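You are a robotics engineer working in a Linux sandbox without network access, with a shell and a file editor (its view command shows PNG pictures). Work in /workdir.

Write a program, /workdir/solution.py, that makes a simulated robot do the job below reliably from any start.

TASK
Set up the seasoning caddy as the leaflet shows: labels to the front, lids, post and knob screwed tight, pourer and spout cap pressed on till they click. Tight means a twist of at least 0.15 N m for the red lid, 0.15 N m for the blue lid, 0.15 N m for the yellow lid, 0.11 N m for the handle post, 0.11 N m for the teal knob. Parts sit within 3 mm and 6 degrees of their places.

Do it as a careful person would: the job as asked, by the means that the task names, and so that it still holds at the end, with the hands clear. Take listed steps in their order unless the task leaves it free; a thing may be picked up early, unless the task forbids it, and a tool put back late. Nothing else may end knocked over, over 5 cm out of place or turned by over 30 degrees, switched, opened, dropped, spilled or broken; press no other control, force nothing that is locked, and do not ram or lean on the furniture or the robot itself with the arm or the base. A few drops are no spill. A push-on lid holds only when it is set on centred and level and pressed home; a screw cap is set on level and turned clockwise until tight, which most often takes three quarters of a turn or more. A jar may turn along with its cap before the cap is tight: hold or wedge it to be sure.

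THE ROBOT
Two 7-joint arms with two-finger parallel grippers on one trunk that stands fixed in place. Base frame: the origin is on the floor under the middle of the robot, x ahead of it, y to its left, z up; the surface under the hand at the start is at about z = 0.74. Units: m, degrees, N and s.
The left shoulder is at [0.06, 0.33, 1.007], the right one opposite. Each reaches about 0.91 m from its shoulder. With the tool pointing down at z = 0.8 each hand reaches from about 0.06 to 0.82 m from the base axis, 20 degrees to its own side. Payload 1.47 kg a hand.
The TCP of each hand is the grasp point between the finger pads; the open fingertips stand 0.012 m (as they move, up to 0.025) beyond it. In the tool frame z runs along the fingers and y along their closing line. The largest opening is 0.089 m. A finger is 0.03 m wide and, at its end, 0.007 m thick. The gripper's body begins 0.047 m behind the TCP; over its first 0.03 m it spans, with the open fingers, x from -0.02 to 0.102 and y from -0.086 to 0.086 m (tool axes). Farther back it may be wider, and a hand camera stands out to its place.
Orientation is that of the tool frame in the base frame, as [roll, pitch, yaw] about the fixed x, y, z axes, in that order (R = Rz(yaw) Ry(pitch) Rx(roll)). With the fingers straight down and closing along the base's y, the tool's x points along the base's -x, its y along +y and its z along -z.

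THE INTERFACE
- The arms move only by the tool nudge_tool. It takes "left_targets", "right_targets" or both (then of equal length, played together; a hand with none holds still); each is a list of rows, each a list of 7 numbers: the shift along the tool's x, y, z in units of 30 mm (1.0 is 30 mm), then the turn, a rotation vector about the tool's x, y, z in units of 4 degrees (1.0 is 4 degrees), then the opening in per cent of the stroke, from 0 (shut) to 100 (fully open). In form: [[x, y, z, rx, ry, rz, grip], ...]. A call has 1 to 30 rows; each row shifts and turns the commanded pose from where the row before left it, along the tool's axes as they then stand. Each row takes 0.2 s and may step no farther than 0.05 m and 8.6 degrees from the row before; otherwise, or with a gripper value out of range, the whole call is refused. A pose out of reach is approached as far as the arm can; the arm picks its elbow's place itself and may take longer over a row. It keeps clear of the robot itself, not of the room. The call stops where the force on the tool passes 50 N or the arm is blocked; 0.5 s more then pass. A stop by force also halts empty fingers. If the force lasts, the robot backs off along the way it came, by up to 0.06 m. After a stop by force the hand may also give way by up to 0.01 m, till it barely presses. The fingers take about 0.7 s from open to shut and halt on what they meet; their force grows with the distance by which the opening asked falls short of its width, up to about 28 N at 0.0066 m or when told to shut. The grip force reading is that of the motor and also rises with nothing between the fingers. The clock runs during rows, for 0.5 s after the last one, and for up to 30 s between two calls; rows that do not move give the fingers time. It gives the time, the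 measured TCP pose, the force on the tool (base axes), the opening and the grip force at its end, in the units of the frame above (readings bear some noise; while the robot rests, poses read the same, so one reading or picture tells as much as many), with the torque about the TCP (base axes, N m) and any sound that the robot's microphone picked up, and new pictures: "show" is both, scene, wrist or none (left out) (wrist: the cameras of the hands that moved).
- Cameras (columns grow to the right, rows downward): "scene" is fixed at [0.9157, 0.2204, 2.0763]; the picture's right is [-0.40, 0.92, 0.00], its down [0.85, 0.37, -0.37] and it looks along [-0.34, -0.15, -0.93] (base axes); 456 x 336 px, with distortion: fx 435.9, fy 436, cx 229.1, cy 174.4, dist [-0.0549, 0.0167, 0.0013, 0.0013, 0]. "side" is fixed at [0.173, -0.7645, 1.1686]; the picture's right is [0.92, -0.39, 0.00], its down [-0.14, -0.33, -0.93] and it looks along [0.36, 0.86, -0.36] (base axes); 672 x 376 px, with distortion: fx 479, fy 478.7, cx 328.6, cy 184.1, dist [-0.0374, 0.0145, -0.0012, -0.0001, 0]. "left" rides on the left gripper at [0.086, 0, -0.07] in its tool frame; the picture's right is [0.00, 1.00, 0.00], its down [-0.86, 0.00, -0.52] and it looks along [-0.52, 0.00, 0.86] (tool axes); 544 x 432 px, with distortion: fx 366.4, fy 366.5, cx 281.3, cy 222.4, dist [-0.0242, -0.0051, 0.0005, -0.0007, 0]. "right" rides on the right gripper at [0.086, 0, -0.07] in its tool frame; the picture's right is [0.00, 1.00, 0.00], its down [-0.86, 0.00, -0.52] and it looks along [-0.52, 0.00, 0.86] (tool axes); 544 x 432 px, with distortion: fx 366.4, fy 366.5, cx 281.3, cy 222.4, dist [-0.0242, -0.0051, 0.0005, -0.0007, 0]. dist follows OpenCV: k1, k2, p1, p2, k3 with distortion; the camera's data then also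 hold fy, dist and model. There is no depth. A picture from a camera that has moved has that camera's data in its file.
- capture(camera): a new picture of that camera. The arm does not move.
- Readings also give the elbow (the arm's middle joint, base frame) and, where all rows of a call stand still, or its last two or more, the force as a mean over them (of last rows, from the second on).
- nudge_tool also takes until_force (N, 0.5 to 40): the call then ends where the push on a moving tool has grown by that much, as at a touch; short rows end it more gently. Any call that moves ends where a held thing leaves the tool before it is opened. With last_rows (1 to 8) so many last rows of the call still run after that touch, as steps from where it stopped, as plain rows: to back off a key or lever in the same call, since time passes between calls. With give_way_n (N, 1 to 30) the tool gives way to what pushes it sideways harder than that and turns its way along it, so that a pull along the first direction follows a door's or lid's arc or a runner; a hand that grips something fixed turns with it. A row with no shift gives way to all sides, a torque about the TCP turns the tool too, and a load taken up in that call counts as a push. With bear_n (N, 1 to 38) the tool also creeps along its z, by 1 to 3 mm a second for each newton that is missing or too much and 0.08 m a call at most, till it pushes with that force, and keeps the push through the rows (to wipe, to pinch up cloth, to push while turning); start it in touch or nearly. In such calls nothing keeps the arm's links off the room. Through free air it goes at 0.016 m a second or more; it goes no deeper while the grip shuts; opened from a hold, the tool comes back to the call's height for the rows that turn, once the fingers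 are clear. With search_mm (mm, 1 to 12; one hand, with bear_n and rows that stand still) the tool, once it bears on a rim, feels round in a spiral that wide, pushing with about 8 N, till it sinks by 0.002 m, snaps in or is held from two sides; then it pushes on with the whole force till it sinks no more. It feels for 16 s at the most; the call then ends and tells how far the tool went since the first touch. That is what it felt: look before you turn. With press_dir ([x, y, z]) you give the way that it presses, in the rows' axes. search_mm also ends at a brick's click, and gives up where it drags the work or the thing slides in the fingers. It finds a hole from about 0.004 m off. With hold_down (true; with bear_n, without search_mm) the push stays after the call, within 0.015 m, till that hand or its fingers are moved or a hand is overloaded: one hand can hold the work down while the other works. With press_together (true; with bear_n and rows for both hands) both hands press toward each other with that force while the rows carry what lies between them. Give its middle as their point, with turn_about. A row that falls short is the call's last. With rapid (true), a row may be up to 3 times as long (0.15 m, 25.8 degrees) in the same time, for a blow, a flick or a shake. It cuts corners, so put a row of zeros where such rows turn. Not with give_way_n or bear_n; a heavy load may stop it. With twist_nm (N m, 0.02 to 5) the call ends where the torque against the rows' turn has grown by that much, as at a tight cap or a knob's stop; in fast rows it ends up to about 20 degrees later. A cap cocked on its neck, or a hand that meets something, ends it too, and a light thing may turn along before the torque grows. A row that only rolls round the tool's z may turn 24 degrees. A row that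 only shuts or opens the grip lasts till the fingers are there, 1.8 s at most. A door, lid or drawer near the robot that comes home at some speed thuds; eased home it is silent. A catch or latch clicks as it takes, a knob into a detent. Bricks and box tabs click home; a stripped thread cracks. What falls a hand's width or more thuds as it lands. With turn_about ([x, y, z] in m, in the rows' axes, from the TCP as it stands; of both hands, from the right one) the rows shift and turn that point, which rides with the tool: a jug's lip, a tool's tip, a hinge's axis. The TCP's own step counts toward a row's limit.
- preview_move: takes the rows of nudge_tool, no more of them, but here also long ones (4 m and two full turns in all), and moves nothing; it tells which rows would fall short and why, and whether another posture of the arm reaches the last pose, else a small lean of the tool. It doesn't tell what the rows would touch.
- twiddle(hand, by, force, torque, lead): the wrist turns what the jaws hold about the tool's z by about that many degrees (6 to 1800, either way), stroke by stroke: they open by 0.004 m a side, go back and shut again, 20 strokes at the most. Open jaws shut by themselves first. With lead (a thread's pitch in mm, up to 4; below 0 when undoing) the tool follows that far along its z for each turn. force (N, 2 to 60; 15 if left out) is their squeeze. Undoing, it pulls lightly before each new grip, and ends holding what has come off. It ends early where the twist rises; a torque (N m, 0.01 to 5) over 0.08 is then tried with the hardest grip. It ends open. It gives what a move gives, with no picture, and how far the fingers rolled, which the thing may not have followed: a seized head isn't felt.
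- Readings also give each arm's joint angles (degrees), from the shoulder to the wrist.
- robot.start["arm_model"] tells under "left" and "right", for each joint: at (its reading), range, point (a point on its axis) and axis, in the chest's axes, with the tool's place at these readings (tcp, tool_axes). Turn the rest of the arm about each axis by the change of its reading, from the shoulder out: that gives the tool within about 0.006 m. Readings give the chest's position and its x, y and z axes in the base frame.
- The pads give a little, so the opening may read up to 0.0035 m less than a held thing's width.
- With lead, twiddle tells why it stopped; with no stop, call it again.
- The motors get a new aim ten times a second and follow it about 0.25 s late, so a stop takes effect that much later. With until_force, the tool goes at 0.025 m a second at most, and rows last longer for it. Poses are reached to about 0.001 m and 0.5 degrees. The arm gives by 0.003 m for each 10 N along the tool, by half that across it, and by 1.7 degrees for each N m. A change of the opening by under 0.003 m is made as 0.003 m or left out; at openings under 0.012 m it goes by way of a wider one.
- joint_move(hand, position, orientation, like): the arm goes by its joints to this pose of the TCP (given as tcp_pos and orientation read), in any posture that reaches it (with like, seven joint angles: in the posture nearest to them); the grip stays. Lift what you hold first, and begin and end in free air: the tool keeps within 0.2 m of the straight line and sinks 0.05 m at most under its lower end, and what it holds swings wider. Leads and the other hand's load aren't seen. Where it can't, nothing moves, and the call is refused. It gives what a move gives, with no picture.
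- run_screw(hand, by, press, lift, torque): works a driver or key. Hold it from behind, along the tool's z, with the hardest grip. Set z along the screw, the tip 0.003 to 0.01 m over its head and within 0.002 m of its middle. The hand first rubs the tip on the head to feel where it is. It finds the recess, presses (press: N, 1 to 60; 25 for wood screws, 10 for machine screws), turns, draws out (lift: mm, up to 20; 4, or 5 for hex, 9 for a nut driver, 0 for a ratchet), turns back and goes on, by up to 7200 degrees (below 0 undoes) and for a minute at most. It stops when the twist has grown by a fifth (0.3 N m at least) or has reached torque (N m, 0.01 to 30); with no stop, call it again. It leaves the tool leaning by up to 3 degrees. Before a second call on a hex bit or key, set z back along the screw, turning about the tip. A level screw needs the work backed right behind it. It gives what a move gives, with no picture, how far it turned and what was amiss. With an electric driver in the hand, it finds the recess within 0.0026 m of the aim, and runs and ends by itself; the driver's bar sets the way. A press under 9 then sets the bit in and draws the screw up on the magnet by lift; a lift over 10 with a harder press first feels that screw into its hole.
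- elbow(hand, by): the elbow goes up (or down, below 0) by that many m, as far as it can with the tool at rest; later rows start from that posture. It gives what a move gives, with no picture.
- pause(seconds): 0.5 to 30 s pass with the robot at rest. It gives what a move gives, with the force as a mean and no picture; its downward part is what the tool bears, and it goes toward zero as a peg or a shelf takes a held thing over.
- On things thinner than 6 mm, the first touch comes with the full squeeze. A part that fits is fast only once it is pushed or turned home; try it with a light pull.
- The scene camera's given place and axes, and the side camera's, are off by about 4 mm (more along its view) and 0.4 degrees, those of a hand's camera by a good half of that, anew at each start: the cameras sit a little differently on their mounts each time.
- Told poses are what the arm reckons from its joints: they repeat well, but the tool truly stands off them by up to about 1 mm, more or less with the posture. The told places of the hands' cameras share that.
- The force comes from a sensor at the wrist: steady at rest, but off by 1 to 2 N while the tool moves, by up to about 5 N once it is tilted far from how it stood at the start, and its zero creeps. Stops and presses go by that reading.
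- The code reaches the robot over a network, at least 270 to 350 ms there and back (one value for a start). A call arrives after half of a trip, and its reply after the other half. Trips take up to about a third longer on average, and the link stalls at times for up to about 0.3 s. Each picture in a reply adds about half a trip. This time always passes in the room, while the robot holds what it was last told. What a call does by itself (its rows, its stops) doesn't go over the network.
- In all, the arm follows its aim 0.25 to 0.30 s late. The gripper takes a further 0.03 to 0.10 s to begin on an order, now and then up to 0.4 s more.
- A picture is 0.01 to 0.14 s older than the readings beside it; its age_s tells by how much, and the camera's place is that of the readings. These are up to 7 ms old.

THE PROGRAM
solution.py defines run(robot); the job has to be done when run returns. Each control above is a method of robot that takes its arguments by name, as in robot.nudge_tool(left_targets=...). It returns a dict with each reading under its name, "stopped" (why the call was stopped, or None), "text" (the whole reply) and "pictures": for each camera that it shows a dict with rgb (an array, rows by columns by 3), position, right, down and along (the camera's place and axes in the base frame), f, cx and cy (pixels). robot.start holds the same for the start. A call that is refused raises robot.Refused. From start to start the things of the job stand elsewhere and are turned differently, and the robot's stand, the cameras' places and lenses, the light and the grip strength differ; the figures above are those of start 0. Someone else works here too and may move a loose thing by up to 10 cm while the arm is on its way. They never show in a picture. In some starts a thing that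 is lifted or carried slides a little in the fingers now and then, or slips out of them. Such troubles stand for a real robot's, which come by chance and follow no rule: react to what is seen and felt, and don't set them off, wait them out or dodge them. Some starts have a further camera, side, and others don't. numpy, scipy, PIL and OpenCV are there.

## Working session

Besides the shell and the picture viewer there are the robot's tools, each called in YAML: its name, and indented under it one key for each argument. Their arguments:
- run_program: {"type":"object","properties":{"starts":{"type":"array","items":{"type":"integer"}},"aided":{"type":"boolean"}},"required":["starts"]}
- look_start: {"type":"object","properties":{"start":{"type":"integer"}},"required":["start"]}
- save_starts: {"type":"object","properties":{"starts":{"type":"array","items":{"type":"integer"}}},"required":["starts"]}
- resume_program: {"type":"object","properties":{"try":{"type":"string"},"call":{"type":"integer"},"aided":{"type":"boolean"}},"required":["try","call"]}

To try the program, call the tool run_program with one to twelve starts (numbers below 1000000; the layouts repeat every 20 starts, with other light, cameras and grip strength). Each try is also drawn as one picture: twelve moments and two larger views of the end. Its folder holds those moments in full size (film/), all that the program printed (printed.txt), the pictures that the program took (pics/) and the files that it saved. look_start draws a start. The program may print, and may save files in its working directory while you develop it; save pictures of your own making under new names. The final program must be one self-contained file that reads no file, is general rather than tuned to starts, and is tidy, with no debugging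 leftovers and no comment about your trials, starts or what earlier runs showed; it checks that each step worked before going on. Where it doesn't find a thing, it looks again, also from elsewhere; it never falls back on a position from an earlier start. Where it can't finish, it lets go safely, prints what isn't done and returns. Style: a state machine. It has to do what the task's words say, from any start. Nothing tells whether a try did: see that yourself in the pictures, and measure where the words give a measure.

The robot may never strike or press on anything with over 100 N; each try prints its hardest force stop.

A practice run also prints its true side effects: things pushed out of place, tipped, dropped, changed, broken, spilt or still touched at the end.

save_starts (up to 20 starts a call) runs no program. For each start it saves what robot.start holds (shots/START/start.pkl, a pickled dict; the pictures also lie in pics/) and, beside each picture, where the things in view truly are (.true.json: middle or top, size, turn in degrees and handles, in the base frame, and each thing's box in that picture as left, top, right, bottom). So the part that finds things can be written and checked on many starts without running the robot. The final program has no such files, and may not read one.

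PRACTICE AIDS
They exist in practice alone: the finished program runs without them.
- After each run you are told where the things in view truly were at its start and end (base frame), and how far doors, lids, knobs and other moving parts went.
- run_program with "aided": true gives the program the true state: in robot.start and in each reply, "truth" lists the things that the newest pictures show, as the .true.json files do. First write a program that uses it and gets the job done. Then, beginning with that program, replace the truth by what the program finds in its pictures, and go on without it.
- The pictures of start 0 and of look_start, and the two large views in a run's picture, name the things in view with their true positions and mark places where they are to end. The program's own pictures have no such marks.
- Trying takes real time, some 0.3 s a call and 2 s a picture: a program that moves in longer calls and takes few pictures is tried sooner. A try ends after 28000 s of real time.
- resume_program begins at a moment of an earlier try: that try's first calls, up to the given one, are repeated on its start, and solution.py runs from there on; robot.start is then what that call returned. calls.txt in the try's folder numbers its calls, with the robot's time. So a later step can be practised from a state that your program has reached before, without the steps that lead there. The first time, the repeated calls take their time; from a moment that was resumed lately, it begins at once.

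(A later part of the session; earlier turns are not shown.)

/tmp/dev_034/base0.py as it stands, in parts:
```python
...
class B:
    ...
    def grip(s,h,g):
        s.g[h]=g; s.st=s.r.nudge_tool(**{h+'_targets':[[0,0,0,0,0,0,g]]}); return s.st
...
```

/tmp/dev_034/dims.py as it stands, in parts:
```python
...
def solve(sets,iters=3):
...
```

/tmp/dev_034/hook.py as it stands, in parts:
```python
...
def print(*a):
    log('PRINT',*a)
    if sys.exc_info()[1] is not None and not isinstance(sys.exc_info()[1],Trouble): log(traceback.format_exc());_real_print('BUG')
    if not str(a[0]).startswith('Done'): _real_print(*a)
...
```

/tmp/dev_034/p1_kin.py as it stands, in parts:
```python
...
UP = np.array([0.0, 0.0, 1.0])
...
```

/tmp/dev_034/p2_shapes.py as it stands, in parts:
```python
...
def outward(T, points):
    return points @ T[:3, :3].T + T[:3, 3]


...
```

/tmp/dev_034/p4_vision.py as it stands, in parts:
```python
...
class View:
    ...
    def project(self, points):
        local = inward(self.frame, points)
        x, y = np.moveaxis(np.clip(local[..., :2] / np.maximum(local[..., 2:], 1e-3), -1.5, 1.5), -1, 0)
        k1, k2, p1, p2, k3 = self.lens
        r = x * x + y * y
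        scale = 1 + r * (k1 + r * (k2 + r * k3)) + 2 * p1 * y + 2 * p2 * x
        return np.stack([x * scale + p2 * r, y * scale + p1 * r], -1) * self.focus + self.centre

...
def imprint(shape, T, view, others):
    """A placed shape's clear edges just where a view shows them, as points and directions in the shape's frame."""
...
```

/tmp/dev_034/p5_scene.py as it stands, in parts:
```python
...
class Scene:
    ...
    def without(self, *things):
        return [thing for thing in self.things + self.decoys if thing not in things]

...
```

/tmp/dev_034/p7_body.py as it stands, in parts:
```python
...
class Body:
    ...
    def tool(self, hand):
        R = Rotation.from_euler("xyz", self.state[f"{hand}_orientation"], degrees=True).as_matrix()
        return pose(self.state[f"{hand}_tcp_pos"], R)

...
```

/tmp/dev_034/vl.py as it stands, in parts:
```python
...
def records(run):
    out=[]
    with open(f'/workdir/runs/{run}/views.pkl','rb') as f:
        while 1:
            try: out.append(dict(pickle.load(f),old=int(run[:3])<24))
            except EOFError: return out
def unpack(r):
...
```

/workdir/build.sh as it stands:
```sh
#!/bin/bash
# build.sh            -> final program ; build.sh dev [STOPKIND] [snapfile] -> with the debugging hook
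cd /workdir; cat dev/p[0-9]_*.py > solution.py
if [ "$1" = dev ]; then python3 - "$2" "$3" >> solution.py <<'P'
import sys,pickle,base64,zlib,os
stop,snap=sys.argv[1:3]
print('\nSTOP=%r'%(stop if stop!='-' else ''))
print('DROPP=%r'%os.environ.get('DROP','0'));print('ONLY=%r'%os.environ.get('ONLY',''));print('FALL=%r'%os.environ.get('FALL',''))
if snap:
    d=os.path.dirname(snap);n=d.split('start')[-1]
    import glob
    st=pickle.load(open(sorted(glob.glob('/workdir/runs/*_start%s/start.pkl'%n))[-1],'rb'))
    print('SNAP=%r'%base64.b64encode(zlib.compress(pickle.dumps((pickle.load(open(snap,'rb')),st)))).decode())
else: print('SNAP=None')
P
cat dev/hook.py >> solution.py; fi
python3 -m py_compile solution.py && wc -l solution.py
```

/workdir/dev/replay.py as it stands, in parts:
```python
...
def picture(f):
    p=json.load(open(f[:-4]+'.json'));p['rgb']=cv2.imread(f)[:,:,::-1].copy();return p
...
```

```bash
cd /workdir; cat dev/p3_kinds.py; cat dev/vl.py dev/replay.py dev/tslide.py dev/lg.sh dev/ed.py
```

```text
TABLE = 0.74
POCKETS = {"garlic": (-125, "red"), "salt": (-55, "blue"), "pepper": (55, "yellow"), "cruet": (125, "green")}
LIDS = ("red lid", "blue lid", "yellow lid")
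# Redness and blueness against the table, and the range of brightness against it, all on a log scale.
COLOURS = {"table": (0.0, 0.0, -0.2, 0.15), "red": (0.85, 0.08, -1.4, -0.2), "blue": (-0.28, 0.48, -1.35, -0.2),
           "yellow": (0.16, -0.75, -1.15, 0.05), "green": (-0.45, -0.25, -1.35, -0.3),
           "teal": (-0.75, 0.12, -1.3, 0.05), "wood": (0.19, -0.29, -1.1, 0.0), "black": (-0.02, 0.11, -3.0, -0.8),
           "white": (-0.045, 0.11, -0.4, 0.5), "glass": (-0.08, 0.09, -0.4, 0.35), "tan": (0.06, -0.08, -0.75, 0.0),
           "garlic": (0.065, -0.125, -0.7, 0.2), "salt": (-0.04, 0.1, -0.5, 0.45),
           "pepper": (-0.02, 0.04, -1.1, -0.3), "sauce": (0.09, 0.02, -1.2, -0.45)}
# What each shaker's contents look like through its mouth, on the same scales.
CONTENTS = {"garlic": (0.04, -0.06, -0.39), "salt": (-0.06, 0.13, -0.18), "pepper": (-0.04, 0.08, -0.65)}


def shaker(contents):
    return Shape(Prism(0, 4, 21), Prism(4, 65.8, 22.65, 3.5, colour=contents, edges="bst"),
                 Prism(65.8, 76, 17.75, edges="s"), Prism(76, 85.5, 17.75, colour="glass", edges="st"),
                 Prism(85.5, 85.5, 18.7, colour="glass"), Prism(85.2, 85.2, 14.6, edges="t"),
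                 Prism(85.6, 85.6, 11, colour=contents))


def lid(colour):
    return Shape(Prism(0, 22.5, 21.9, colour=colour, edges="bst"))


SHAPES = {
    "caddy": Shape(Prism(0, 29.4, (159.8, 54.8), 2, colour="wood", edges="bt"), Prism(30, 44, 4, at=(0, 20)),
                   Prism(30, 57.4, 11, at=(0, -34), edges="t"),
                   *(mark for x, colour in POCKETS.values() for mark in (
                       Prism(29.2, 29.2, 24, 0, (x, 0), edges="t"), Prism(30, 30, (25, 11), 0, (x, -41), colour, "t"),
                       Prism(30, 30, (22, 6.4), 0, (x, -41), edges="t")))),
    "garlic": shaker("garlic"), "salt": shaker("salt"), "pepper": shaker("pepper"),
    "cruet": Shape(Prism(0, 2.5, 21), Prism(2.5, 77.5, 22.55, 5, colour="sauce", edges="bst"),
                   Prism(81.2, 81.2, 20.5, edges="t"), Prism(77.5, 94, 15, colour="sauce"),
                   Prism(95.9, 110, 12.15, colour="tan", edges="bst"), Prism(110, 112, 8.5, edges="t")),
    "post": Shape(Prism(0, 129.8, 12.45, colour="wood", edges="bst"), Prism(130, 142, 4, edges="s")),
    "spoon": Shape(Prism(0, 87, 4.9, colour="teal", edges="bs"),
                   Prism(-1, 5.7, 13.6, at=(0, 100), colour="teal", edges="t", facing_front=True)),
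    "knob": Shape(Prism(0, 17, 13.1, colour="teal", edges="bs"), Prism(17.5, 29.3, 20.4, colour="teal", edges="bs"),
                  Prism(29.3, 33.8, 16.6, colour="teal", edges="t")),
    "pourer": Shape(Prism(0, 16.7, 15.9, colour="green", edges="bst"), Prism(16.7, 38, 4.5, edges="s")),
    "red lid": lid("red"), "blue lid": lid("blue"), "yellow lid": lid("yellow"),
    "sifter": Shape(Prism(0, 7.5, 14), Prism(0, 0, 14, colour="white", edges="t"),
                    Prism(7.5, 15, 17.5, colour="white", edges="bs"),
                    Prism(15, 17, 16.2, colour="white", edges="t"), Prism(17, 17, 1.6, edges="t")),
    "cap": Shape(Prism(0, 18.8, 8.8, colour="black", edges="bst"), Prism(18.8, 22, 6, colour="black", edges="t")),
}
SIFTER_HOLES = np.vstack([0.0098 * heading(np.arange(0.0, 360.0, 45.0)), [0, 0, 0]]) + 0.017 * UP
# For things with like ends: a radius inside the bore at the foot, one on its rim, and how dark the bore is at least.
BORES = {"cap": (0.002, 0.0063, 0.45), **dict.fromkeys(LIDS, (0.017, 0.0205, 0.7))}
# The leans at which a kind can come to rest on the table; the spoon may also lie with one end on its block.
LEANS = {**dict.fromkeys(SHAPES, (0, 90)), **dict.fromkeys((*LIDS, "cap"), (0, 90, 180)), "caddy": (0,),
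         "sifter": (0, 180), "pourer": (0, 90, 119), "knob": (0, 66, 90, 180), "spoon": (0, 90, -90, 108, -108)}
# The turn about its own axis after which a thing's shape is the same again; the others are round.
PERIODS = {"caddy": 360, "spoon": 360, **dict.fromkeys(POCKETS, 90)}


class Grip:
    """A way to hold a thing, given in mm: its width between the pads, the height at which they meet it, and how
    far the fingertips go past that toward its foot. `turns` tells where round its axis the camera may stand."""

    def __init__(self, width, height, depth, turns=range(0, 360, 30)):
        self.width, self.height, self.depth, self.turns = width / 1000, height / 1000, depth / 1000, turns


GRIPS = {**dict.fromkeys(CONTENTS, Grip(45.9, 54, 13, range(0, 360, 90))),
         **dict.fromkeys(LIDS, Grip(43.7, 14, 9)), "cruet": Grip(45.9, 64, 14, range(0, 360, 90)),
         "sifter": Grip(34.3, 12, 7), "pourer": Grip(31.6, 11, 7), "cap": Grip(17.7, 13, 9),
         "post": Grip(24.5, 110, 20), "knob": Grip(42.2, 23, 19), "spoon": Grip(27.5, 100, 10, (90, 270))}
# For what has fallen on its head, and for a spoon that lies: such a thing goes from one hand to the other.
SPARE_GRIPS = {**dict.fromkeys(LIDS, Grip(43.7, 7, -6)), "sifter": Grip(28, 3, -3), "cap": Grip(17.7, 5, -4),
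               "knob": Grip(26.2, 8, -6), "spoon": Grip(9.8, 62, 2.5, (90, 270))}


def resting(kind, lean=0.0):
    """A kind's pose on the table, upright or leaning over by that many degrees."""
    shape, R = SHAPES[kind], turn([1, 0, 0], lean)
    in_block = 0.005 * (kind == "spoon" and lean == 0)
    return pose([*-(R @ shape.core)[:2], TABLE + in_block - (shape.wire @ R[2]).min()], R)


class Thing:
    def __init__(self, kind, T):
        self.kind, self.shape, self.pose = kind, SHAPES[kind], T
        # What it is mounted on, whether its way of resting is beyond doubt, and the way in which it is gripped.
        self.base, self.inspected, self.grip = None, kind not in ("cap", "spoon"), GRIPS.get(kind)
        # For each side of a bottle: how clearly a label's bars showed on it, and how squarely it was seen.
        self.bars, self.sights = np.zeros(4), np.zeros(4)
        # Its label's hue, and the weighted sum of the tints seen in its mouth, followed by the sum of the weights.
        self.label_hue, self.mouth = np.zeros(2), np.array([0, 0, 0, 1e-9])

    @property
    def middle(self):
        return outward(self.pose, self.shape.middle)

    @property
    def lies(self):
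        return 45 < tilt_of(self.pose) < 135

    def flipped(self):
        """Its pose with the two ends of its main body changed over."""
        return self.pose @ pose(2 * self.shape.core, turn([1, 0, 0], 180.0))

    def overlaps(self, other):
        return self.shape.gap(self.pose, other.shape, other.pose, 0.005) < -0.003 or np.linalg.norm(
            self.middle - other.middle) < 0.015
exec(open('/workdir/dev/lib.py').read())
class Cam: pass
def records(run):
    out=[]
    with open(f'/workdir/runs/{run}/views.pkl','rb') as f:
        while 1:
            try: out.append(dict(pickle.load(f),old=int(run[:3])<24))
            except EOFError: return out
def unpack(r):
    c=Cam();c.mount,c.hue=r['snap']['cams'][r['hand']]
    if r.get('old'): c.mount=pose([-.00105,0,0])@c.mount
    p=dict(r['picture']);p['rgb']=cv2.imdecode(p['rgb'],1)
    v=View(p,r['tool'],r['opening'],c);s=r['snap'];S=Scene.__new__(Scene);S.decoys,S.lost,S.doubts,S.unsettled=[],[],[],set()
    S.front,S.wall,S.relief=s['front'],s['wall'],s['relief'].astype(int)
    S.things=[Thing(t[0],t[1]) for t in s['things']]
    for t,x in zip(S.things,s['things']): t.base=None if x[2] is None else S.things[x[2]];t.inspected,t.bars,t.sights,t.label_hue,t.mouth=x[3:]
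    part=None if r['part'] is None else S.things[r['part']]
    if r['hold'] is not None: part.pose=r['tool']@r['hold']
    return v,S,part
def rec(run,n): return [r for r in records(run) if r['n']==n][0]
# views of an unaided run, rebuilt from its pics/ folder
exec(open('/workdir/dev/vl.py').read())
import json
def picture(f):
    p=json.load(open(f[:-4]+'.json'));p['rgb']=cv2.imread(f)[:,:,::-1].copy();return p
_r=records('035_start205')[0];MOUNT=told_mount(_r['picture'],_r['tool'])
def view_of(f,cam=None,opening=.0888):
    p=picture(f);tool=told(p)@np.linalg.inv(MOUNT);return View(p,tool,opening,cam or Camera(p,tool))
def survey_of(run):
    F=[f for f in sorted(glob.glob(f'/workdir/runs/{run}/pics/*.png')) if '/000_' not in f]
    R=list(itertools.takewhile(lambda f:'right' in f[-10:],F));L=list(itertools.takewhile(lambda f:'left' in f[-10:] and picture(f)['position'][2]>1.095,F[len(R):]))[:7]
    V=[];cams={}
    for h,fs in(('right',R),('left',L)):
        v=view_of(fs[0]);c=cams[h]=Camera(v.picture,v.tool);V+=c.calibrate([view_of(f,c) for f in fs])
    return V,cams,F[len(R)+len(L):]
exec(open('/workdir/dev/slides.py').read().split("if __name__")[0])
C=pickle.load(open('/workdir/data/holdcases.pkl','rb'))[int(sys.argv[1])::2];n=0
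for run,g,later in C:
    v,S,p=unpack(g);k=p.kind
    if k=='spoon': continue
    hold=np.linalg.solve(v.tool,p.pose);hold[1,3]-=outward(hold,GRIPS[k][1]/1000*UP)[1]
    E=imprint(p.shape,v.tool@hold,v,S.without(p));p0,_=in_tool(g,k,v.tool[:3,3])
    if p0 is None or E is None: print(run,k,'none');continue
    m0=outward(hold,p.shape.middle)
    for r in later:
        v,S,p=unpack(r);p.pose=v.tool@hold;t,tilt=in_tool(r,p.kind,v.tool[:3,3])
        T=sight_slide(p,E,v,S.without(p));hold=np.linalg.solve(v.tool,T);est=(outward(hold,p.shape.middle)-m0)*1e3;n+=1
        if t is None: continue
        tr=(t-p0)*1e3
        if np.linalg.norm(est)>.8 or np.linalg.norm(tr)>3: print(run,k,r['n'],'est',est.round(1),'tilt %.1f'%tilt_of(T),'true',tr.round(1),tilt,flush=True)
print(n)
#!/bin/bash
# lg.sh RUN FROM TO [grep-v pattern]
awk -v a=$2 -v b=$3 '$1>=a && $1<=b' /workdir/runs/$1/log.txt | grep -v "${4:-XXXX}" | sed -E 's/stopped in row ([0-9]+) \((left|right) hand\)/row \1/; s/the force on the tool changed by as muc/touch/; s/nudge_tool //; s/ tilt 0.0\/0.0//; s/ dyaw -?0.0$//; s/  +/ /g; s/ \[\] / /; s/ Mz .*//' | cut -c1-150
def sub(p,a,b,n=1):
    p='/workdir/dev/'+p;s=open(p).read();assert s.count(a)>=1,(p,a);open(p,'w').write(s.replace(a,b) if n==0 else s.replace(a,b,n))
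def between_(p,a,b,new):
    p='/workdir/dev/'+p;s=open(p).read();i=s.index(a);j=s.index(b,i+1) if b else len(s);open(p,'w').write(s[:i]+new+s[j:])
```

```bash
cd /workdir; ./build.sh; cmp solution.py /tmp/sol_034.py && echo same; cat dev/p4_vision.py
```

```text
2291 solution.py
same


TINT = np.array([[1, -1, 0], [0, -1, 1], [1 / 3, 1 / 3, 1 / 3]], np.float32)
CAMERA_PLACE = np.array([0.086, 0, -0.07])
# Straight pieces of a wide open finger's outline as the camera sees it, in mm along the tool's axes.
FINGER_OUTLINE = np.array([[(11.0, 44.4, 11.15), (-9.0, 44.4, 11.15)], [(-14.95, 44.4, 7.0), (-14.95, 44.4, -9.0)],
                           [(13.95, 48.0, 11.75), (13.95, 51.5, 11.75)], [(13.95, 52.45, 11.0), (13.95, 52.45, -1.0)],
                           [(13.95, 53.4, -7.0), (13.95, 53.4, -16.0)]])


def sample(image, uv):
    """The picture's values at any array of pixel places."""
    flat = np.resize(uv.reshape(-1, 2).astype(np.float32), (uv.size // 1024 + 1, 512, 2))
    values = cv2.remap(image, flat, None, cv2.INTER_LINEAR, borderMode=cv2.BORDER_REPLICATE)
    return values.reshape(-1, *image.shape[2:])[:uv.size // 2].reshape(*uv.shape[:-1], *image.shape[2:])


def table_in(image, hue, widths):
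    """The table's hue in a picture, sought from a guess, with a coarse map of tints and of where it shows."""
    small = cv2.resize(np.log(image + 8) @ TINT.T, None, fx=0.125, fy=0.125, interpolation=cv2.INTER_AREA)
    rough = np.abs(small[..., 2] - cv2.medianBlur(small[..., 2], 5))
    for width in widths:
        weight = np.exp(-np.sum((small[..., :2] - hue) ** 2, axis=2) / (2 * width ** 2) - (rough / 0.04) ** 2)
        weight = np.float32(weight * (small[..., 2] > 3.9) + 1e-9)
        hue = np.average(small[..., :2].reshape(-1, 2), axis=0, weights=weight.ravel())
    return hue, small, weight


def tints(image, hue):
    """Redness, blueness and brightness of each pixel against the table round it, on a log scale."""
    _, small, weight = table_in(image, hue, (0.03,))
    table = np.r_[hue, np.average(small[..., 2], weights=weight)]
    for blur, amount in ((10, [0.02, 0.02, 1e-3]), (3, [0.3, 0.3, 0.02])):
        table = (cv2.GaussianBlur(weight[..., None] * small, (0, 0), blur) + amount * table) / (
            cv2.GaussianBlur(weight, (0, 0), blur)[..., None] + amount)
    return np.log(image + 8) @ TINT.T - cv2.resize(np.float32(table), image.shape[1::-1])


def likeness(tint, colour):
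    """How well tints fit a colour, from 0 to 1; cameras differ in how strong they make it."""
    hue, (darkest, brightest) = np.array(COLOURS[colour][:2], np.float32), COLOURS[colour][2:]
    strength = np.clip(tint[..., :2] @ hue / (hue @ hue + 1e-9), 0.55, 1.4)
    spread = 0.03 + 0.12 * np.linalg.norm(hue)
    off = np.maximum(np.maximum(darkest - tint[..., 2], tint[..., 2] - brightest), 0) / 0.15
    like = np.exp(-0.5 * (np.sum((tint[..., :2] - strength[..., None] * hue) ** 2, axis=-1) / spread ** 2 + off ** 2))
    return like if colour == "table" else like * (1 - likeness(tint, "table"))


def twisted(T, twist):
    """A pose shifted, and turned about its own origin, along the base's axes."""
    return pose(T[:3, 3] + twist[:3], Rotation.from_rotvec(twist[3:]).as_matrix() @ T[:3, :3])


def aimed(eye, target, yaw):
    """A tool pose, turned as near to `yaw` as it can be, whose camera sees a target from this place."""
    R = pointing_down(yaw)
    ray, wanted = R @ unit([-0.42, 0, 1]), unit(target - eye)
    axis = unit(np.cross(ray, wanted))
    R = turn(axis, angle_about(axis, ray, wanted)) @ R
    return pose(eye - R @ CAMERA_PLACE, R)


def told_mount(picture, tool):
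    axes = Rotation.from_matrix(np.array([picture["right"], picture["down"], picture["along"]]).T)
    return np.linalg.solve(tool, pose(picture["position"], axes.as_matrix()))


class Camera:
    """What is known of a hand's camera: its mount on the tool, and the hue that it gives the table."""

    def __init__(self, picture, tool):
        self.mount, self.hue = told_mount(picture, tool), np.array([0.07, -0.16])

    def calibrate(self, views):
        """Takes both from views over the table with the fingers wide open, and gives these views anew."""
        told = np.array([told_mount(view.picture, view.tool) for view in views])
        self.mount = pose(told[:, :3, 3].mean(axis=0), Rotation.from_matrix(told[:, :3, :3]).mean().as_matrix())
        self.hue = np.median([table_in(view.image, self.hue, (0.08, 0.05, 0.03, 0.03))[0] for view in views], axis=0)
        view = View(views[0].picture, pose(), views[0].opening, self)
        view.image = np.mean([view.image for view in views], axis=0)
        ends = np.vstack([FINGER_OUTLINE, FINGER_OUTLINE * [1, -1, 1]]) / 1000
        points = np.linspace(ends[:, 0], ends[:, 1], 10).reshape(-1, 3)
        tangents = np.tile(unit(ends[:, 1] - ends[:, 0]), (10, 1))
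        free = np.diag([0.008, 0.006, 0.008, 0.004, 0.004, 0.004])
        seen_at, support = fit(lambda T: [Outline(view, T, points, tangents)], pose(), free)
        if support > 0.5:
            self.mount = np.linalg.solve(seen_at, self.mount)
        return [View(view.picture, view.tool, view.opening, self) for view in views]


class View:
    """A picture of a hand's camera, with the tool's pose and the fingers' opening."""

    def __init__(self, picture, tool, opening, camera):
        self.picture, self.tool, self.opening = picture, tool, opening
        self.frame = tool @ camera.mount
        self.eye = self.frame[:3, 3]
        self.focus = np.array([picture["f"], picture.get("fy", picture["f"])])
        self.centre = np.array([picture["cx"], picture["cy"]])
        self.lens = picture.get("dist", np.zeros(5))
        self.image = cv2.GaussianBlur(picture["rgb"].astype(np.float32), (0, 0), 0.7)
        self.size = np.array(self.image.shape[1::-1])
        self.tint = tints(self.image, camera.hue)
        self.likeness = functools.lru_cache(maxsize=2)(functools.partial(likeness, self.tint))
        self.drawn = None, None

    def project(self, points):
        local = inward(self.frame, points)
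        x, y = np.moveaxis(np.clip(local[..., :2] / np.maximum(local[..., 2:], 1e-3), -1.5, 1.5), -1, 0)
        k1, k2, p1, p2, k3 = self.lens
        r = x * x + y * y
        scale = 1 + r * (k1 + r * (k2 + r * k3)) + 2 * p1 * y + 2 * p2 * x
        return np.stack([x * scale + p2 * r, y * scale + p1 * r], -1) * self.focus + self.centre

    def frames(self, uv, border=3):
        return ((uv > border) & (uv < self.size - 1 - border)).all(axis=-1)

    def depths(self, things):
        """For each pixel, the distance beyond which the fingers or one of these things hide everything."""
        state = [thing.pose.tobytes() for thing in things]
        if self.drawn[0] == state:
            return self.drawn[1]
        depth = np.full(self.size[::-1], np.inf, np.float32)
        self.drawn = state, depth
        parts = [(np.linalg.norm(wire - self.eye, axis=1).max(), wire)
                 for shape, T in [(gripper(self.opening), self.tool)] + [(t.shape, t.pose) for t in things]
                 for wire in (outward(T, prism.wire) for prism in shape.in_sight)]
        for far, wire in sorted(parts, key=lambda part: -part[0]):
            hull = cv2.convexHull(np.rint(self.project(wire)).astype(np.int32))
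            cv2.fillConvexPoly(depth, hull, float(far))
            cv2.polylines(depth, [hull], True, float(far), 7)
        return depth

    def pixels(self, points):
        """Each point's row and column, and whether it is in the picture."""
        uv = self.project(points)
        column, row = np.moveaxis(np.clip(np.rint(uv), 0, self.size - 1).astype(int), -1, 0)
        return (row, column), self.frames(uv)

    def plainly_shows(self, points, things):
        """Each point's pixel, and whether the point lies before the fingers and all of these things."""
        at, inside = self.pixels(points)
        return at, inside & (self.depths(things)[at] > np.linalg.norm(points - self.eye, axis=-1))

    def shows(self, points, shape, T, others, slack=0.0004):
        """Which of a placed shape's points, `slack` deep in it at most, are in the picture and hidden by nothing."""
        seen = self.frames(self.project(points))
        way = outward(T, shape.middle) - self.eye
        for other, at, grown in [(shape, T, -slack), (gripper(self.opening), self.tool, 0.002)] + [
                (thing.shape, thing.pose, 0.002) for thing in others]:
            middle = outward(at, other.middle) - self.eye
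            aside = middle - way * np.clip(middle @ way / (way @ way), 0, 1)
            if not seen.any() or np.linalg.norm(aside) > shape.radius + other.radius:
                continue
            eye, local = inward(at, self.eye), inward(at, points)
            for prism in other.in_sight:
                seen &= ~prism.hides(eye, local, grown)
        return seen


class Outline:
    """Edges that a body at T should show in a view, and how they move in it with the body."""

    def __init__(self, view, T, points, tangents):
        self.view, self.points, self.tangents = view, outward(T, points), tangents
        self.uv = view.project(self.points)
        slopes = (view.project(self.points[:, None] + 1e-4 * np.eye(3)) - self.uv[:, None]) / 1e-4
        along = np.einsum("ni,nij->nj", tangents @ T[:3, :3].T, slopes)
        self.normals = unit(along[:, ::-1] * [1, -1])
        self.push = np.einsum("nij,nj->ni", slopes, self.normals)
        self.motion = np.c_[self.push, np.cross(self.points - T[:3, 3], self.push)]
        self.length = np.minimum(np.linalg.norm(along, axis=1) * EDGE_SPACING / 2.5, 1)

    def contrast(self, reach):
        """The steps in colour across each edge, every half pixel to `reach` pixels either side."""
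        offsets = np.arange(-2 * reach - 1, 2 * reach + 2) / 2
        line = sample(self.view.image, self.uv[:, None] + offsets[:, None] * self.normals[:, None])
        middle = line[:, 2 * reach - 3:2 * reach + 6].mean(axis=(1, 2))
        return np.linalg.norm(line[:, 2:] - line[:, :-2], axis=2) / (middle[:, None] + 25)

    def offsets(self, reach):
        """How many pixels away the nearest clear edge lies, and how clear it is, from 0 to 1."""
        step = self.contrast(reach + 1)
        before, here, after = step[:, :-2], step[:, 1:-1], step[:, 2:]
        places = np.arange(-2 * reach - 1, 2 * reach + 2) / 2 + 0.25 * (after - before) / np.maximum(
            2 * here - before - after, 1e-6)
        clear = np.where((here >= before) & (here > after), here ** 2 / (here ** 2 + FAINT ** 2), 0)
        best = np.argmax(clear * np.sqrt(here) / (1 + (places / reach) ** 2), axis=1)[:, None]
        return np.clip(np.take_along_axis(places, best, 1)[:, 0], -9, 9), np.take_along_axis(clear, best, 1)[:, 0]

    def measure(self, reach=2):
        """The offsets, and the weight that each deserves."""
        offsets, clear = self.offsets(reach)
        return offsets, self.length * clear / (1 + (offsets / (0.45 * reach)) ** 2) ** 2


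def outlines(shape, T, views, others):
    found = []
    for view in views:
        if view.frames(view.project(outward(T, shape.middle)), -1500 * shape.radius):
            eye = inward(T, view.eye)
            points, tangents = (np.vstack(a) for a in zip(*(p.edge_points(eye) for p in shape.prisms if p.edges)))
            seen = view.shows(outward(T, points), shape, T, others)
            if seen.any():
                found.append(Outline(view, T, points[seen], tangents[seen]))
    return found


def imprint(shape, T, view, others):
    """A placed shape's clear edges just where a view shows them, as points and directions in the shape's frame."""
    for outline in outlines(shape, T, [view], others):
        offsets, clear = outline.offsets(3)
        points = outline.points + outline.push * (offsets / dot(outline.push, outline.push))[:, None]
        kept = (clear > 0.4) & (np.abs(offsets) < 3)
        if kept.any():
            return inward(T, points[kept]), outline.tangents[kept]
    return None


def fit(outlines_at, T, free):
    """Moves a body till its edges lie on those seen. `free` holds the twists by which it may be off at most.

    Gives the pose and the share of its edges that the pictures bear out."""
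    found = outlines_at(T)
    if not found:
        return T, 0.0
    motion = np.vstack([o.motion for o in found]) @ free.T
    spans = np.abs(motion).max(axis=0)
    reach = int(min(spans.sum(), 60)) + 3
    step = np.vstack([np.sqrt(np.minimum(o.contrast(reach), 0.4)) * o.length[:, None] for o in found])
    pitch = max(1.0, (np.prod(2 * spans[spans > 3] + 1) / 6000) ** (1 / max(np.sum(spans > 3), 1)))
    grid = np.stack(np.meshgrid(*(np.linspace(-1, 1, 2 * math.ceil(s / pitch) + 1) if s > 3 else 0.0
                                  for s in spans)), -1)
    grid, some = grid.reshape(-1, len(free)), np.arange(0, len(step), 1 + len(step) // 500)
    columns = np.clip(np.rint(2 * (grid @ motion[some].T + reach)), 0, 4 * reach).astype(int)
    amount = grid[np.argmax(step[some, columns].sum(axis=1) * (1 - 0.02 * dot(grid, grid)))]
    for reach in (4, 3, 2, 2):
        found = outlines_at(twisted(T, amount @ free))
        if not found:
            return T, 0.0
        motion = np.vstack([o.motion for o in found]) @ free.T
        offsets, weights = (np.concatenate(a) for a in zip(*(o.measure(reach) for o in found)))
        amount = amount + np.linalg.solve((motion.T * weights) @ motion + np.eye(len(free)),
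                                          (motion.T * weights) @ offsets - amount)
    return twisted(T, amount @ free), weights.sum() / max(sum(o.length.sum() for o in found), 12)


def on_table(shift, degrees=0.0):
    """The twists of a thing that stays on the table."""
    return np.diag([shift, shift, 0, 0, 0, math.radians(degrees)])[[0, 1, 5] if degrees else [0, 1]]


def agreement(shape, T, views, others):
    """How well the pictures show a placed shape's colours, from 0 to 1, and how many times over they show it."""
    shares, shown = [], []
    for prism, points, normals in shape.paint:
        upper = normals @ T[2, :3] > -0.9
        points, normals, total, like = outward(T, points[upper]), normals[upper] @ T[:3, :3].T, 0.0, 0.0
        for view in views if upper.any() else ():
            facing = dot(normals, unit(view.eye - points))
            weight = facing * (facing > 0.2) * view.shows(points, shape, T, others)
            like += weight @ likeness(sample(view.tint, view.project(points)), prism.colour)
            total += weight.sum()
        shares += [like / total] if total > 1 else []
        shown += [total / len(points)] if upper.any() else []
    return np.mean(shares) if shares else 0.0, np.mean(shown)


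def colour_layers(shape, rest):
    """Level cuts through a resting shape: colour, height, points inside and points just outside."""
    layers = []
    for prism, points, normals in shape.paint:
        wire, top = outward(rest, prism.wire), outward(rest, points[normals @ rest[2, :3] > 0.6])
        hull = cv2.convexHull(wire[:, :2].astype(np.float32))[:, 0]
        rim = np.linspace(hull, np.roll(hull, 1, axis=0), 4).reshape(-1, 2)
        centre = (hull.min(axis=0) + hull.max(axis=0)) / 2
        around = rim + 0.007 * unit(rim - centre)
        if len(top) > 2:
            layers.append((prism.colour, top[:, 2].mean(), top[:, :2], around))
        for z in np.arange(wire[:, 2].min() + 0.015, wire[:, 2].max() - 0.025, 0.04):
            layers.append((prism.colour, z, centre + 0.7 * (rim - centre), around))
    return layers


def likely_places(kind, rest, views, others, low, high, count):
    """The poses on the table between two corners at which a kind's colours show best from above."""
    cell, shape = 0.003, SHAPES[kind]
    rest = pose([*-outward(rest, shape.middle)[:2], 0]) @ rest
    margin = math.ceil(shape.radius / cell) + 4
    xs, ys = (np.arange(a - margin * cell, b + margin * cell, cell) for a, b in zip(low, high))
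    layers, maps = colour_layers(shape, rest), []
    for colour, z, _, _ in layers:
        grid = np.stack(np.broadcast_arrays(xs[:, None], ys, z), -1)
        maps.append(colour_map(colour, grid, views, others))
    period = PERIODS.get(kind, 1) if rest[2, 2] > 0.5 else 360
    yaws, scores = np.arange(0.0, period, np.clip(0.6 / shape.radius, 3, 15)), []
    for yaw in yaws:
        score = 0.0
        for like, (_, _, inside, around) in zip(maps, layers):
            kernel = np.zeros((2 * margin + 1,) * 2, np.float32)
            for points, weight in ((inside, 1.0), (around, -0.8)):
                cells = np.rint(points @ turn(UP, yaw)[:2, :2].T / cell).astype(int) + margin
                np.add.at(kernel, tuple(cells.T), weight / len(points))
            score = score + cv2.filter2D(like, -1, kernel)
        scores.append(score[margin:-margin, margin:-margin] / len(layers))
    best, places = np.max(scores, axis=0), []
    while len(places) < count and best.max() > 0.08:
        i, j = np.unravel_index(best.argmax(), best.shape)
        yaw = yaws[np.argmax([score[i, j] for score in scores])]
        places.append((best[i, j], standing([xs[i + margin], ys[j + margin], 0], yaw) @ rest))
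        best[max(i - 7, 0):i + 8, max(j - 7, 0):j + 8] = 0
    return places


def colour_map(colour, points, views, others):
    """How much each point shows a colour, over the views that have it in plain sight."""
    like, seen = 0.0, 0.5
    for view in views:
        at, free = view.plainly_shows(points, others)
        like, seen = like + free * view.likeness(colour)[at], seen + free
    return np.float32(like / seen)
```

```bash
cd /workdir; dev/lg.sh 035_start208 60 125; cat dev/slides.py; cat dev/hook.py | head -120
```

```text
 63 130 refit post 0.80 shown 0.16 moved [ 0.3 -0.7] err [ 0.4 -1.2 -0. ]
 65 133 refit post 0.80 shown 0.16 moved [ 0. -0.2] err [ 0.4 -1.4 -0. ]
 65 133 refit post 0.80 shown 0.16 moved [ 0. -0.] err [ 0.4 -1.4 -0. ]
 67 139 {'until_force': 4.0} z 0.8555 op 0.0425 F [ 0. -0. 0.]
 67 139 grasp post right
 71 146 hold off 0.0 x -0.4 z 114.9 err [ 0.6 -1.8 22.3] tilt 0.0/1.0
 71 146 carry post right
 74 151 seat post right tilt 0 yaw 112 q [ 39. 29. 6. 84. -3. 67. -66.]
 75 152 hold off 0.0 x -0.4 z 114.9 err [ 1.5 -1. 22.9] tilt 0.1/1.0
 75 152 refit caddy 0.74 shown 0.49 moved [ 2.2 -1.2] err [ 1.6 -1.1 -0.3] dyaw -0.1
 77 156 {'until_force': 5} row 6: touch z 0.9116 op 0.0245 F [ 0. -0. 1.]
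 78 157 {'bear_n': 7} z 0.9115 op 0.0245 F [-1. -1. 5.]
 79 158 hold off 23.1 x -0.7 z 138.0 err [ 1.5 -0.9 -0.5] tilt 0.1/0.0
 79 158 settle post right
 81 162 MISS [-0.8 0.7 -4.1]
 82 164 come_over post right
 82 164 approach post right tilt 0 yaw 112 q [ 44. 28. -1. 79. 1. 74. -69.]
 86 169 refit caddy 0.77 shown 0.50 moved [ 0. -0.1] err [ 1.6 -1.2 -0.3] dyaw -0.1
 88 171 refit caddy 0.77 shown 0.50 moved [-0.1 0.1] err [ 1.5 -1.2 -0.3] dyaw -0.1
 88 171 refit post 0.72 shown 0.16 moved [-0.2 0.9] err [1.1 0. 2. ]
 90 178 {'until_force': 4.0} z 0.8906 op 0.0425 F [-0. 0. 0.]
 90 178 screw post right
 91 242 twiddle {'by': 1080} ['fingers rolled: 1080.0'] z 0.8889 op 0.0377 F [-0. 0. 0.]
 92 254 twiddle {'by': 1080} the twist at the wrist rose to the torque asked for ['fingers rolled: 1.0'] z 0.8891 op 0.0365 F [ 0. -0. 0.]
 92 254 tighten post right
 98 263 torques [0.01 0.18 0.26 0.37]
 98 263 tick_off post right
 98 263 PRINT Done: post on the caddy.
 98 263 choose right
 98 263 finish right
 102 270 PRINT The caddy is set up.
exec(open('/workdir/dev/vl.py').read())
def hold_cases(pats):
    "(run, grasp record, later records with the same hold)"
    for d in sorted(sum((glob.glob('/workdir/runs/'+p) for p in pats),[])):
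        run=os.path.basename(d);g=None;later=[]
        for r in records(run)+[dict(state='grasp',hold=None)]:
            if r['state']=='grasp' and r['hold'] is None:
                if g and later: yield run,g,later
                g,later=r,[]
            elif g and r['hold'] is not None and r['hand']==g['hand']: later.append(r)
def in_tool(r,kind,near):
    c=[x for x in r['truth'] if x['kind']==kind]
    if not c: return None,0
    x=min(c,key=lambda x:np.linalg.norm(near-x['centre']));return inward(r['tool'],np.array(x['centre'])),x['tilt']
if __name__=='__main__':
  n=0
  for run,g,later in hold_cases(sys.argv[1:]):
    k=g['snap']['things'][g['part']][0];p0,t0=in_tool(g,k,g['tool'][:3,3]);n+=1
    if p0 is None: continue
    out=[]
    for r in later[:4]:
        p,t=in_tool(r,k,r['tool'][:3,3])
        if p is not None: out.append((r['n'],(p-p0)*1e3,t,r['opening']-g['opening']))
    if out and max(np.linalg.norm(o[1]) for o in out)>2.2: print(run,k,g['n'],' | '.join('%d %s t%d w%.1f'%(o[0],o[1].round(0),o[2],o[3]*1e3) for o in out))
  print(n)


import pickle, sys, time as _time, traceback
_SHORT={'bamboo caddy base':'caddy','garlic shaker':'garlic','salt shaker':'salt','pepper shaker':'pepper','oyster sauce cruet':'cruet','sifter top':'sifter','red lid':'red lid','blue lid':'blue lid','yellow lid':'yellow lid','green pourer':'pourer','black spout cap':'cap','handle post':'post','teal knob':'knob','teal spice spoon':'spoon'}
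_LOG=open('log.txt','w',buffering=1);_J=[None];_N=[0];_ST=['']
_real_print=print
def log(*a): _real_print('%4d %6.0f'%(_N[0],_J[0].body.state['time'] if _J[0] else 0),*a,file=_LOG)
def print(*a):
    log('PRINT',*a)
    if sys.exc_info()[1] is not None and not isinstance(sys.exc_info()[1],Trouble): log(traceback.format_exc());_real_print('BUG')
    if not str(a[0]).startswith('Done'): _real_print(*a)
def _snap(J):
    S=J.scene;T=S.things
    return dict(n=_N[0],front=S.front,wall=S.wall,relief=S.relief.astype(np.int8),
      things=[(t.kind,t.pose,T.index(t.base) if t.base else None,t.inspected,t.bars,t.sights,t.label_hue,t.mouth) for t in T],
      todo=[(s.name,s.tries) for s in J.todo],cams={h:(c.mount,c.hue) for h,c in J.body.cameras.items()},grips=dict(J.body.grips))
_call=Body.call
def _c(self,control,**a):
    try: r=_call(self,control,**a)
    except Refusal as e:
        log('    REFUSED',str(e)[:90],'from',self.joints(a['hand']).round() if 'hand' in a else '','to',np.round(a.get('like',0)));raise
    _N[0]+=1
    h=a.get('hand') or ('left' if 'left_targets' in a else 'right')
    extra=[l for l in self.state['text'].splitlines() if l.startswith(('heard','fingers rolled'))]
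    if control=='joint_move':
        m=np.abs(self.joints(h)-a['like']).max()
        if m>6: extra.append('miss %.0f'%m)
    o={k:v for k,v in a.items() if k in('until_force','bear_n','search_mm','by')}
    if r or extra or o: log('   ',control,o,r[:70],extra,'z %.4f op %.4f F %s Mz %.2f'%(self.tool(h)[2,3],self.opening(h),np.round(self.force(h),0),self.twist(h)))
    return r
Body.call=_c
_look=Body.look
def _l(self,hand):
    v=_look(self,hand);J=_J[0];T=J.scene.things
    tr=[dict(t,kind=_SHORT.get(t['name'],t['name'])) for t in self.state.get('truth') or []]
    p=dict(v.picture);p['rgb']=cv2.imencode('.png',p['rgb'])[1]
    pickle.dump(dict(n=_N[0],state=_ST[0],hand=hand,picture=p,tool=v.tool,opening=v.opening,truth=tr,part=T.index(J.part) if J.part in T else None,hold=J.hold,snap=_snap(J)),_VIEWS);_VIEWS.flush()
    _J.append(tr);return v
Body.look=_l
_VIEWS=open('views.pkl','wb')
_follow=Body.follow
def _f(self,hand,poses,**o):
    r=_follow(self,hand,poses,**o)
    if poses and not r and np.linalg.norm((self.tool(hand)-poses[-1])[:3,3])>.0012: log('    MISS',np.round((self.tool(hand)-poses[-1])[:3,3]*1e3,1))
    return r
Body.follow=_f
def _err(t):
    c=[x for x in (_J[-1] if len(_J)>1 else []) if x['kind']==t.kind]
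    if not c: return ''
    x=min(c,key=lambda x:np.linalg.norm(t.middle-x['centre']))
    return 'err %s tilt %.1f/%.1f dyaw %.1f'%(np.round((t.middle-x['centre'])*1e3,1),tilt_of(t.pose),x['tilt'],wrap(yaw_of(t.pose)-x['yaw'],90 if t.kind in POCKETS else PERIODS.get(t.kind,1e-3)))
_refit=Scene.refit
def _r(self,t,views,shift=.006):
    p=t.pose;s=_refit(self,t,views,shift);J=_J[0]
    if s<SURE or t is J.part or (J.part and J.part.kind in [x.kind for x in J.todo] and t.kind==J.step.base) or np.abs(t.pose-p)[:3,3].max()>.003: log('    refit',t.kind,'%.2f'%s,'shown %.2f'%agreement(t.shape,t.pose,views,self.without(t))[1],'moved',np.round((t.pose-p)[:2,3]*1e3,1),_err(t))
    return s
Scene.refit=_r
_ro=Scene.reorient
def _o(self,t,views,leans):
    s=_ro(self,t,views,leans);log('    reorient',t.kind,len(views),'%.2f'%s,'axis %.0f'%math.degrees(math.atan2(*t.pose[[1,0],2])),_err(t),[x['yaw'] for x in _J[-1] if x['kind']==t.kind]);return s
Scene.reorient=_o
_mh=Job.measure_hold
def _m(self,view):
    r=_mh(self,view);log('    hold off %.1f'%(r*1e3),'x %.1f z %.1f'%tuple(self.hold[[0,2],3]*1e3),_err(self.part));return r
Job.measure_hold=_m
_tw=Body.twist
def _t(self,hand):
    r=_tw(self,hand)
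    if _ST[0]=='tighten' and sys._getframe(1).f_code.co_name=='tighten': _TQ.append(r)
    return r
Body.twist=_t;_TQ=[]
def _wrap(name):
    f=getattr(Job,name)
    @functools.wraps(f)
    def g(self):
        if _TQ: log('    torques',np.round(_TQ,2));_TQ.clear()
        _ST[0]=name;log(name,self.part.kind if self.part else '',self.hand or '',*(['tilt %.0f yaw %.0f q'%(180-tilt_of(self.stance.tool),yaw_of(self.stance.tool)),self.stance.q.round()] if name in('approach','seat','set_down') else []))
        if name=='choose' and self.part is None:
            pickle.dump(_snap(self),open('snap%03d.pkl'%_N[0],'wb'))
            if STOP and not any(s.kind==STOP for s in self.todo): return None
        return f(self)
    setattr(Job,name,g)
for _n in 'survey choose search inspect plan come_over approach grasp hand_over carry set_down seat feel_in settle screw tighten press check tick_off unscrew recover give_up finish'.split():
    if hasattr(Job,_n): _wrap(_n)
def run(robot):
    np.set_printoptions(suppress=True,linewidth=200)
    if SNAP:
        import base64,zlib
        s,start=pickle.loads(zlib.decompress(base64.b64decode(SNAP)));now=robot.start
        class R:
            def __getattr__(_,k): return getattr(robot,k)
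        r=R();r.start={**start,**{k:v for k,v in now.items() if k not in('pictures','arm_model')}}
        J=_J[0]=Job(r);S=J.scene;_N[0]=s['n'];S.front,S.wall,S.relief=s['front'],s['wall'],s['relief'].astype(int)
        S.things=[Thing(t[0],t[1]) for t in s['things']]
        for t,x in zip(S.things,s['things']): t.base=None if x[2] is None else S.things[x[2]];t.inspected,t.bars,t.sights,t.label_hue,t.mouth=x[3:]
        S.carve([]);J.todo=[st for n,_ in s['todo'] for st in leaflet() if st.name==n];J.body.grips=s['grips'];J.tours=1
        for h,c in J.body.cameras.items(): c.mount,c.hue=s['cams'][h]
        J.survey=J.choose
    else:
        J=_J[0]=Job(robot);st={k:v for k,v in robot.start.items() if k not in('pictures','truth')}
        st['pictures']={h:{k:v for k,v in robot.start['pictures'][h].items() if k!='rgb'} for h in HANDS}
        pickle.dump(st,open('start.pkl','wb'))
    if ONLY: J.todo=[s for s in J.todo if s.kind in ONLY.split(',') and (s.base=='caddy' or s.base in ONLY.split(','))]
    try: J.run()
    except Exception: log(traceback.format_exc());_real_print(traceback.format_exc()[-700:])
    if UNDO and not J.todo:
        B=J.body
        for st in leaflet():
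            if st.pitch and st.kind!='post':
                J.todo=[st];J.part=J.scene.of(st.kind)[0]
                try:
                    J.come_over();J.approach();h=J.hand;idle=B.twist(h);B.set_opening(h,0);q=[]
                    for i in range(14):
                        B.nudge(h,np.radians([[0,0,0,0,0,-.7],[0]*6,[0]*6]));q.append(B.twist(h)-idle)
                    _real_print('UNDO',st.kind,np.round(q,2));J.let_go()
                except Trouble as e: _real_print('undo trouble',e)
        for h in HANDS: J.pilot.park(h)
UNDO=0
# ---- practice only: let parts fall in mid-carry, to try the recovery
DROP=float(DROPP);_RNG=[None];_DROPPED=set();_ARMED=[None]
```

```bash
cd /workdir; export OMP_NUM_THREADS=1 OPENBLAS_NUM_THREADS=1; cat > /tmp/s1.py <<'E'
exec(open('/workdir/dev/vl.py').read())
R=records('035_start208')
print([(r['n'],r['state']) for r in R if r['n']>60])
g=[r for r in R if r['state']=='grasp' and r['hold'] is None][0]
v,S,p=unpack(g)
hold=np.linalg.solve(v.tool,p.pose);hold[1,3]-=outward(hold,p.grip.height*UP)[1]
E=imprint(p.shape,v.tool@hold,v,S.without(p))
ims=[]
def show(v,T):
    im=v.picture['rgb'].copy();im=cv2.resize(im,None,fx=1.3,fy=1.3)
    for u in v.project(outward(T,E[0])): cv2.circle(im,tuple(np.rint(u*1.3).astype(int)),1,(255,0,0),-1)
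    return im
ims.append(show(v,v.tool@hold))
for r in R:
    if r['n'] in(71,75,79):
        v,S,p=unpack(r);ims.append(show(v,v.tool@hold))
cv2.imwrite('/workdir/pics/m.png',np.vstack([np.hstack(ims[:2]),np.hstack(ims[2:4])])[:,:,::-1])
print(len(E[0]),np.round(E[0][:,2]*1e3))
E
python3 /tmp/s1.py
```

```text
[(63, 'approach'), (65, 'approach'), (69, 'grasp'), (71, 'grasp'), (75, 'seat'), (79, 'seat'), (86, 'approach'), (88, 'approach')]
93 [130. 130. 130. 130. 130. 130. 130. 130. 130. 130. 130. 130. 130. 130. 130.  -0.  -0.  -0.  -0.  -0.  -0.  -0.  -0.  -0.   0.  -0.   0.   0.   0.   1.   4.   6.   9.
  11.  14.  16.  19.  21.  24.  26.  29.  31.  34.  36.  39.  41.  44.  46.  49.  51.  54.  56.  59.  61.  64.   1.   4.   6.   9.  11.  14.  16.  19.  21.  24.  26.
  29.  31.  34.  36.  39.  41.  44.  46.  49.  51.  54.  56.  59.  61.  64.  66.  69.  71.  74. 131. 134. 136. 139. 131. 134. 136. 139.]
```

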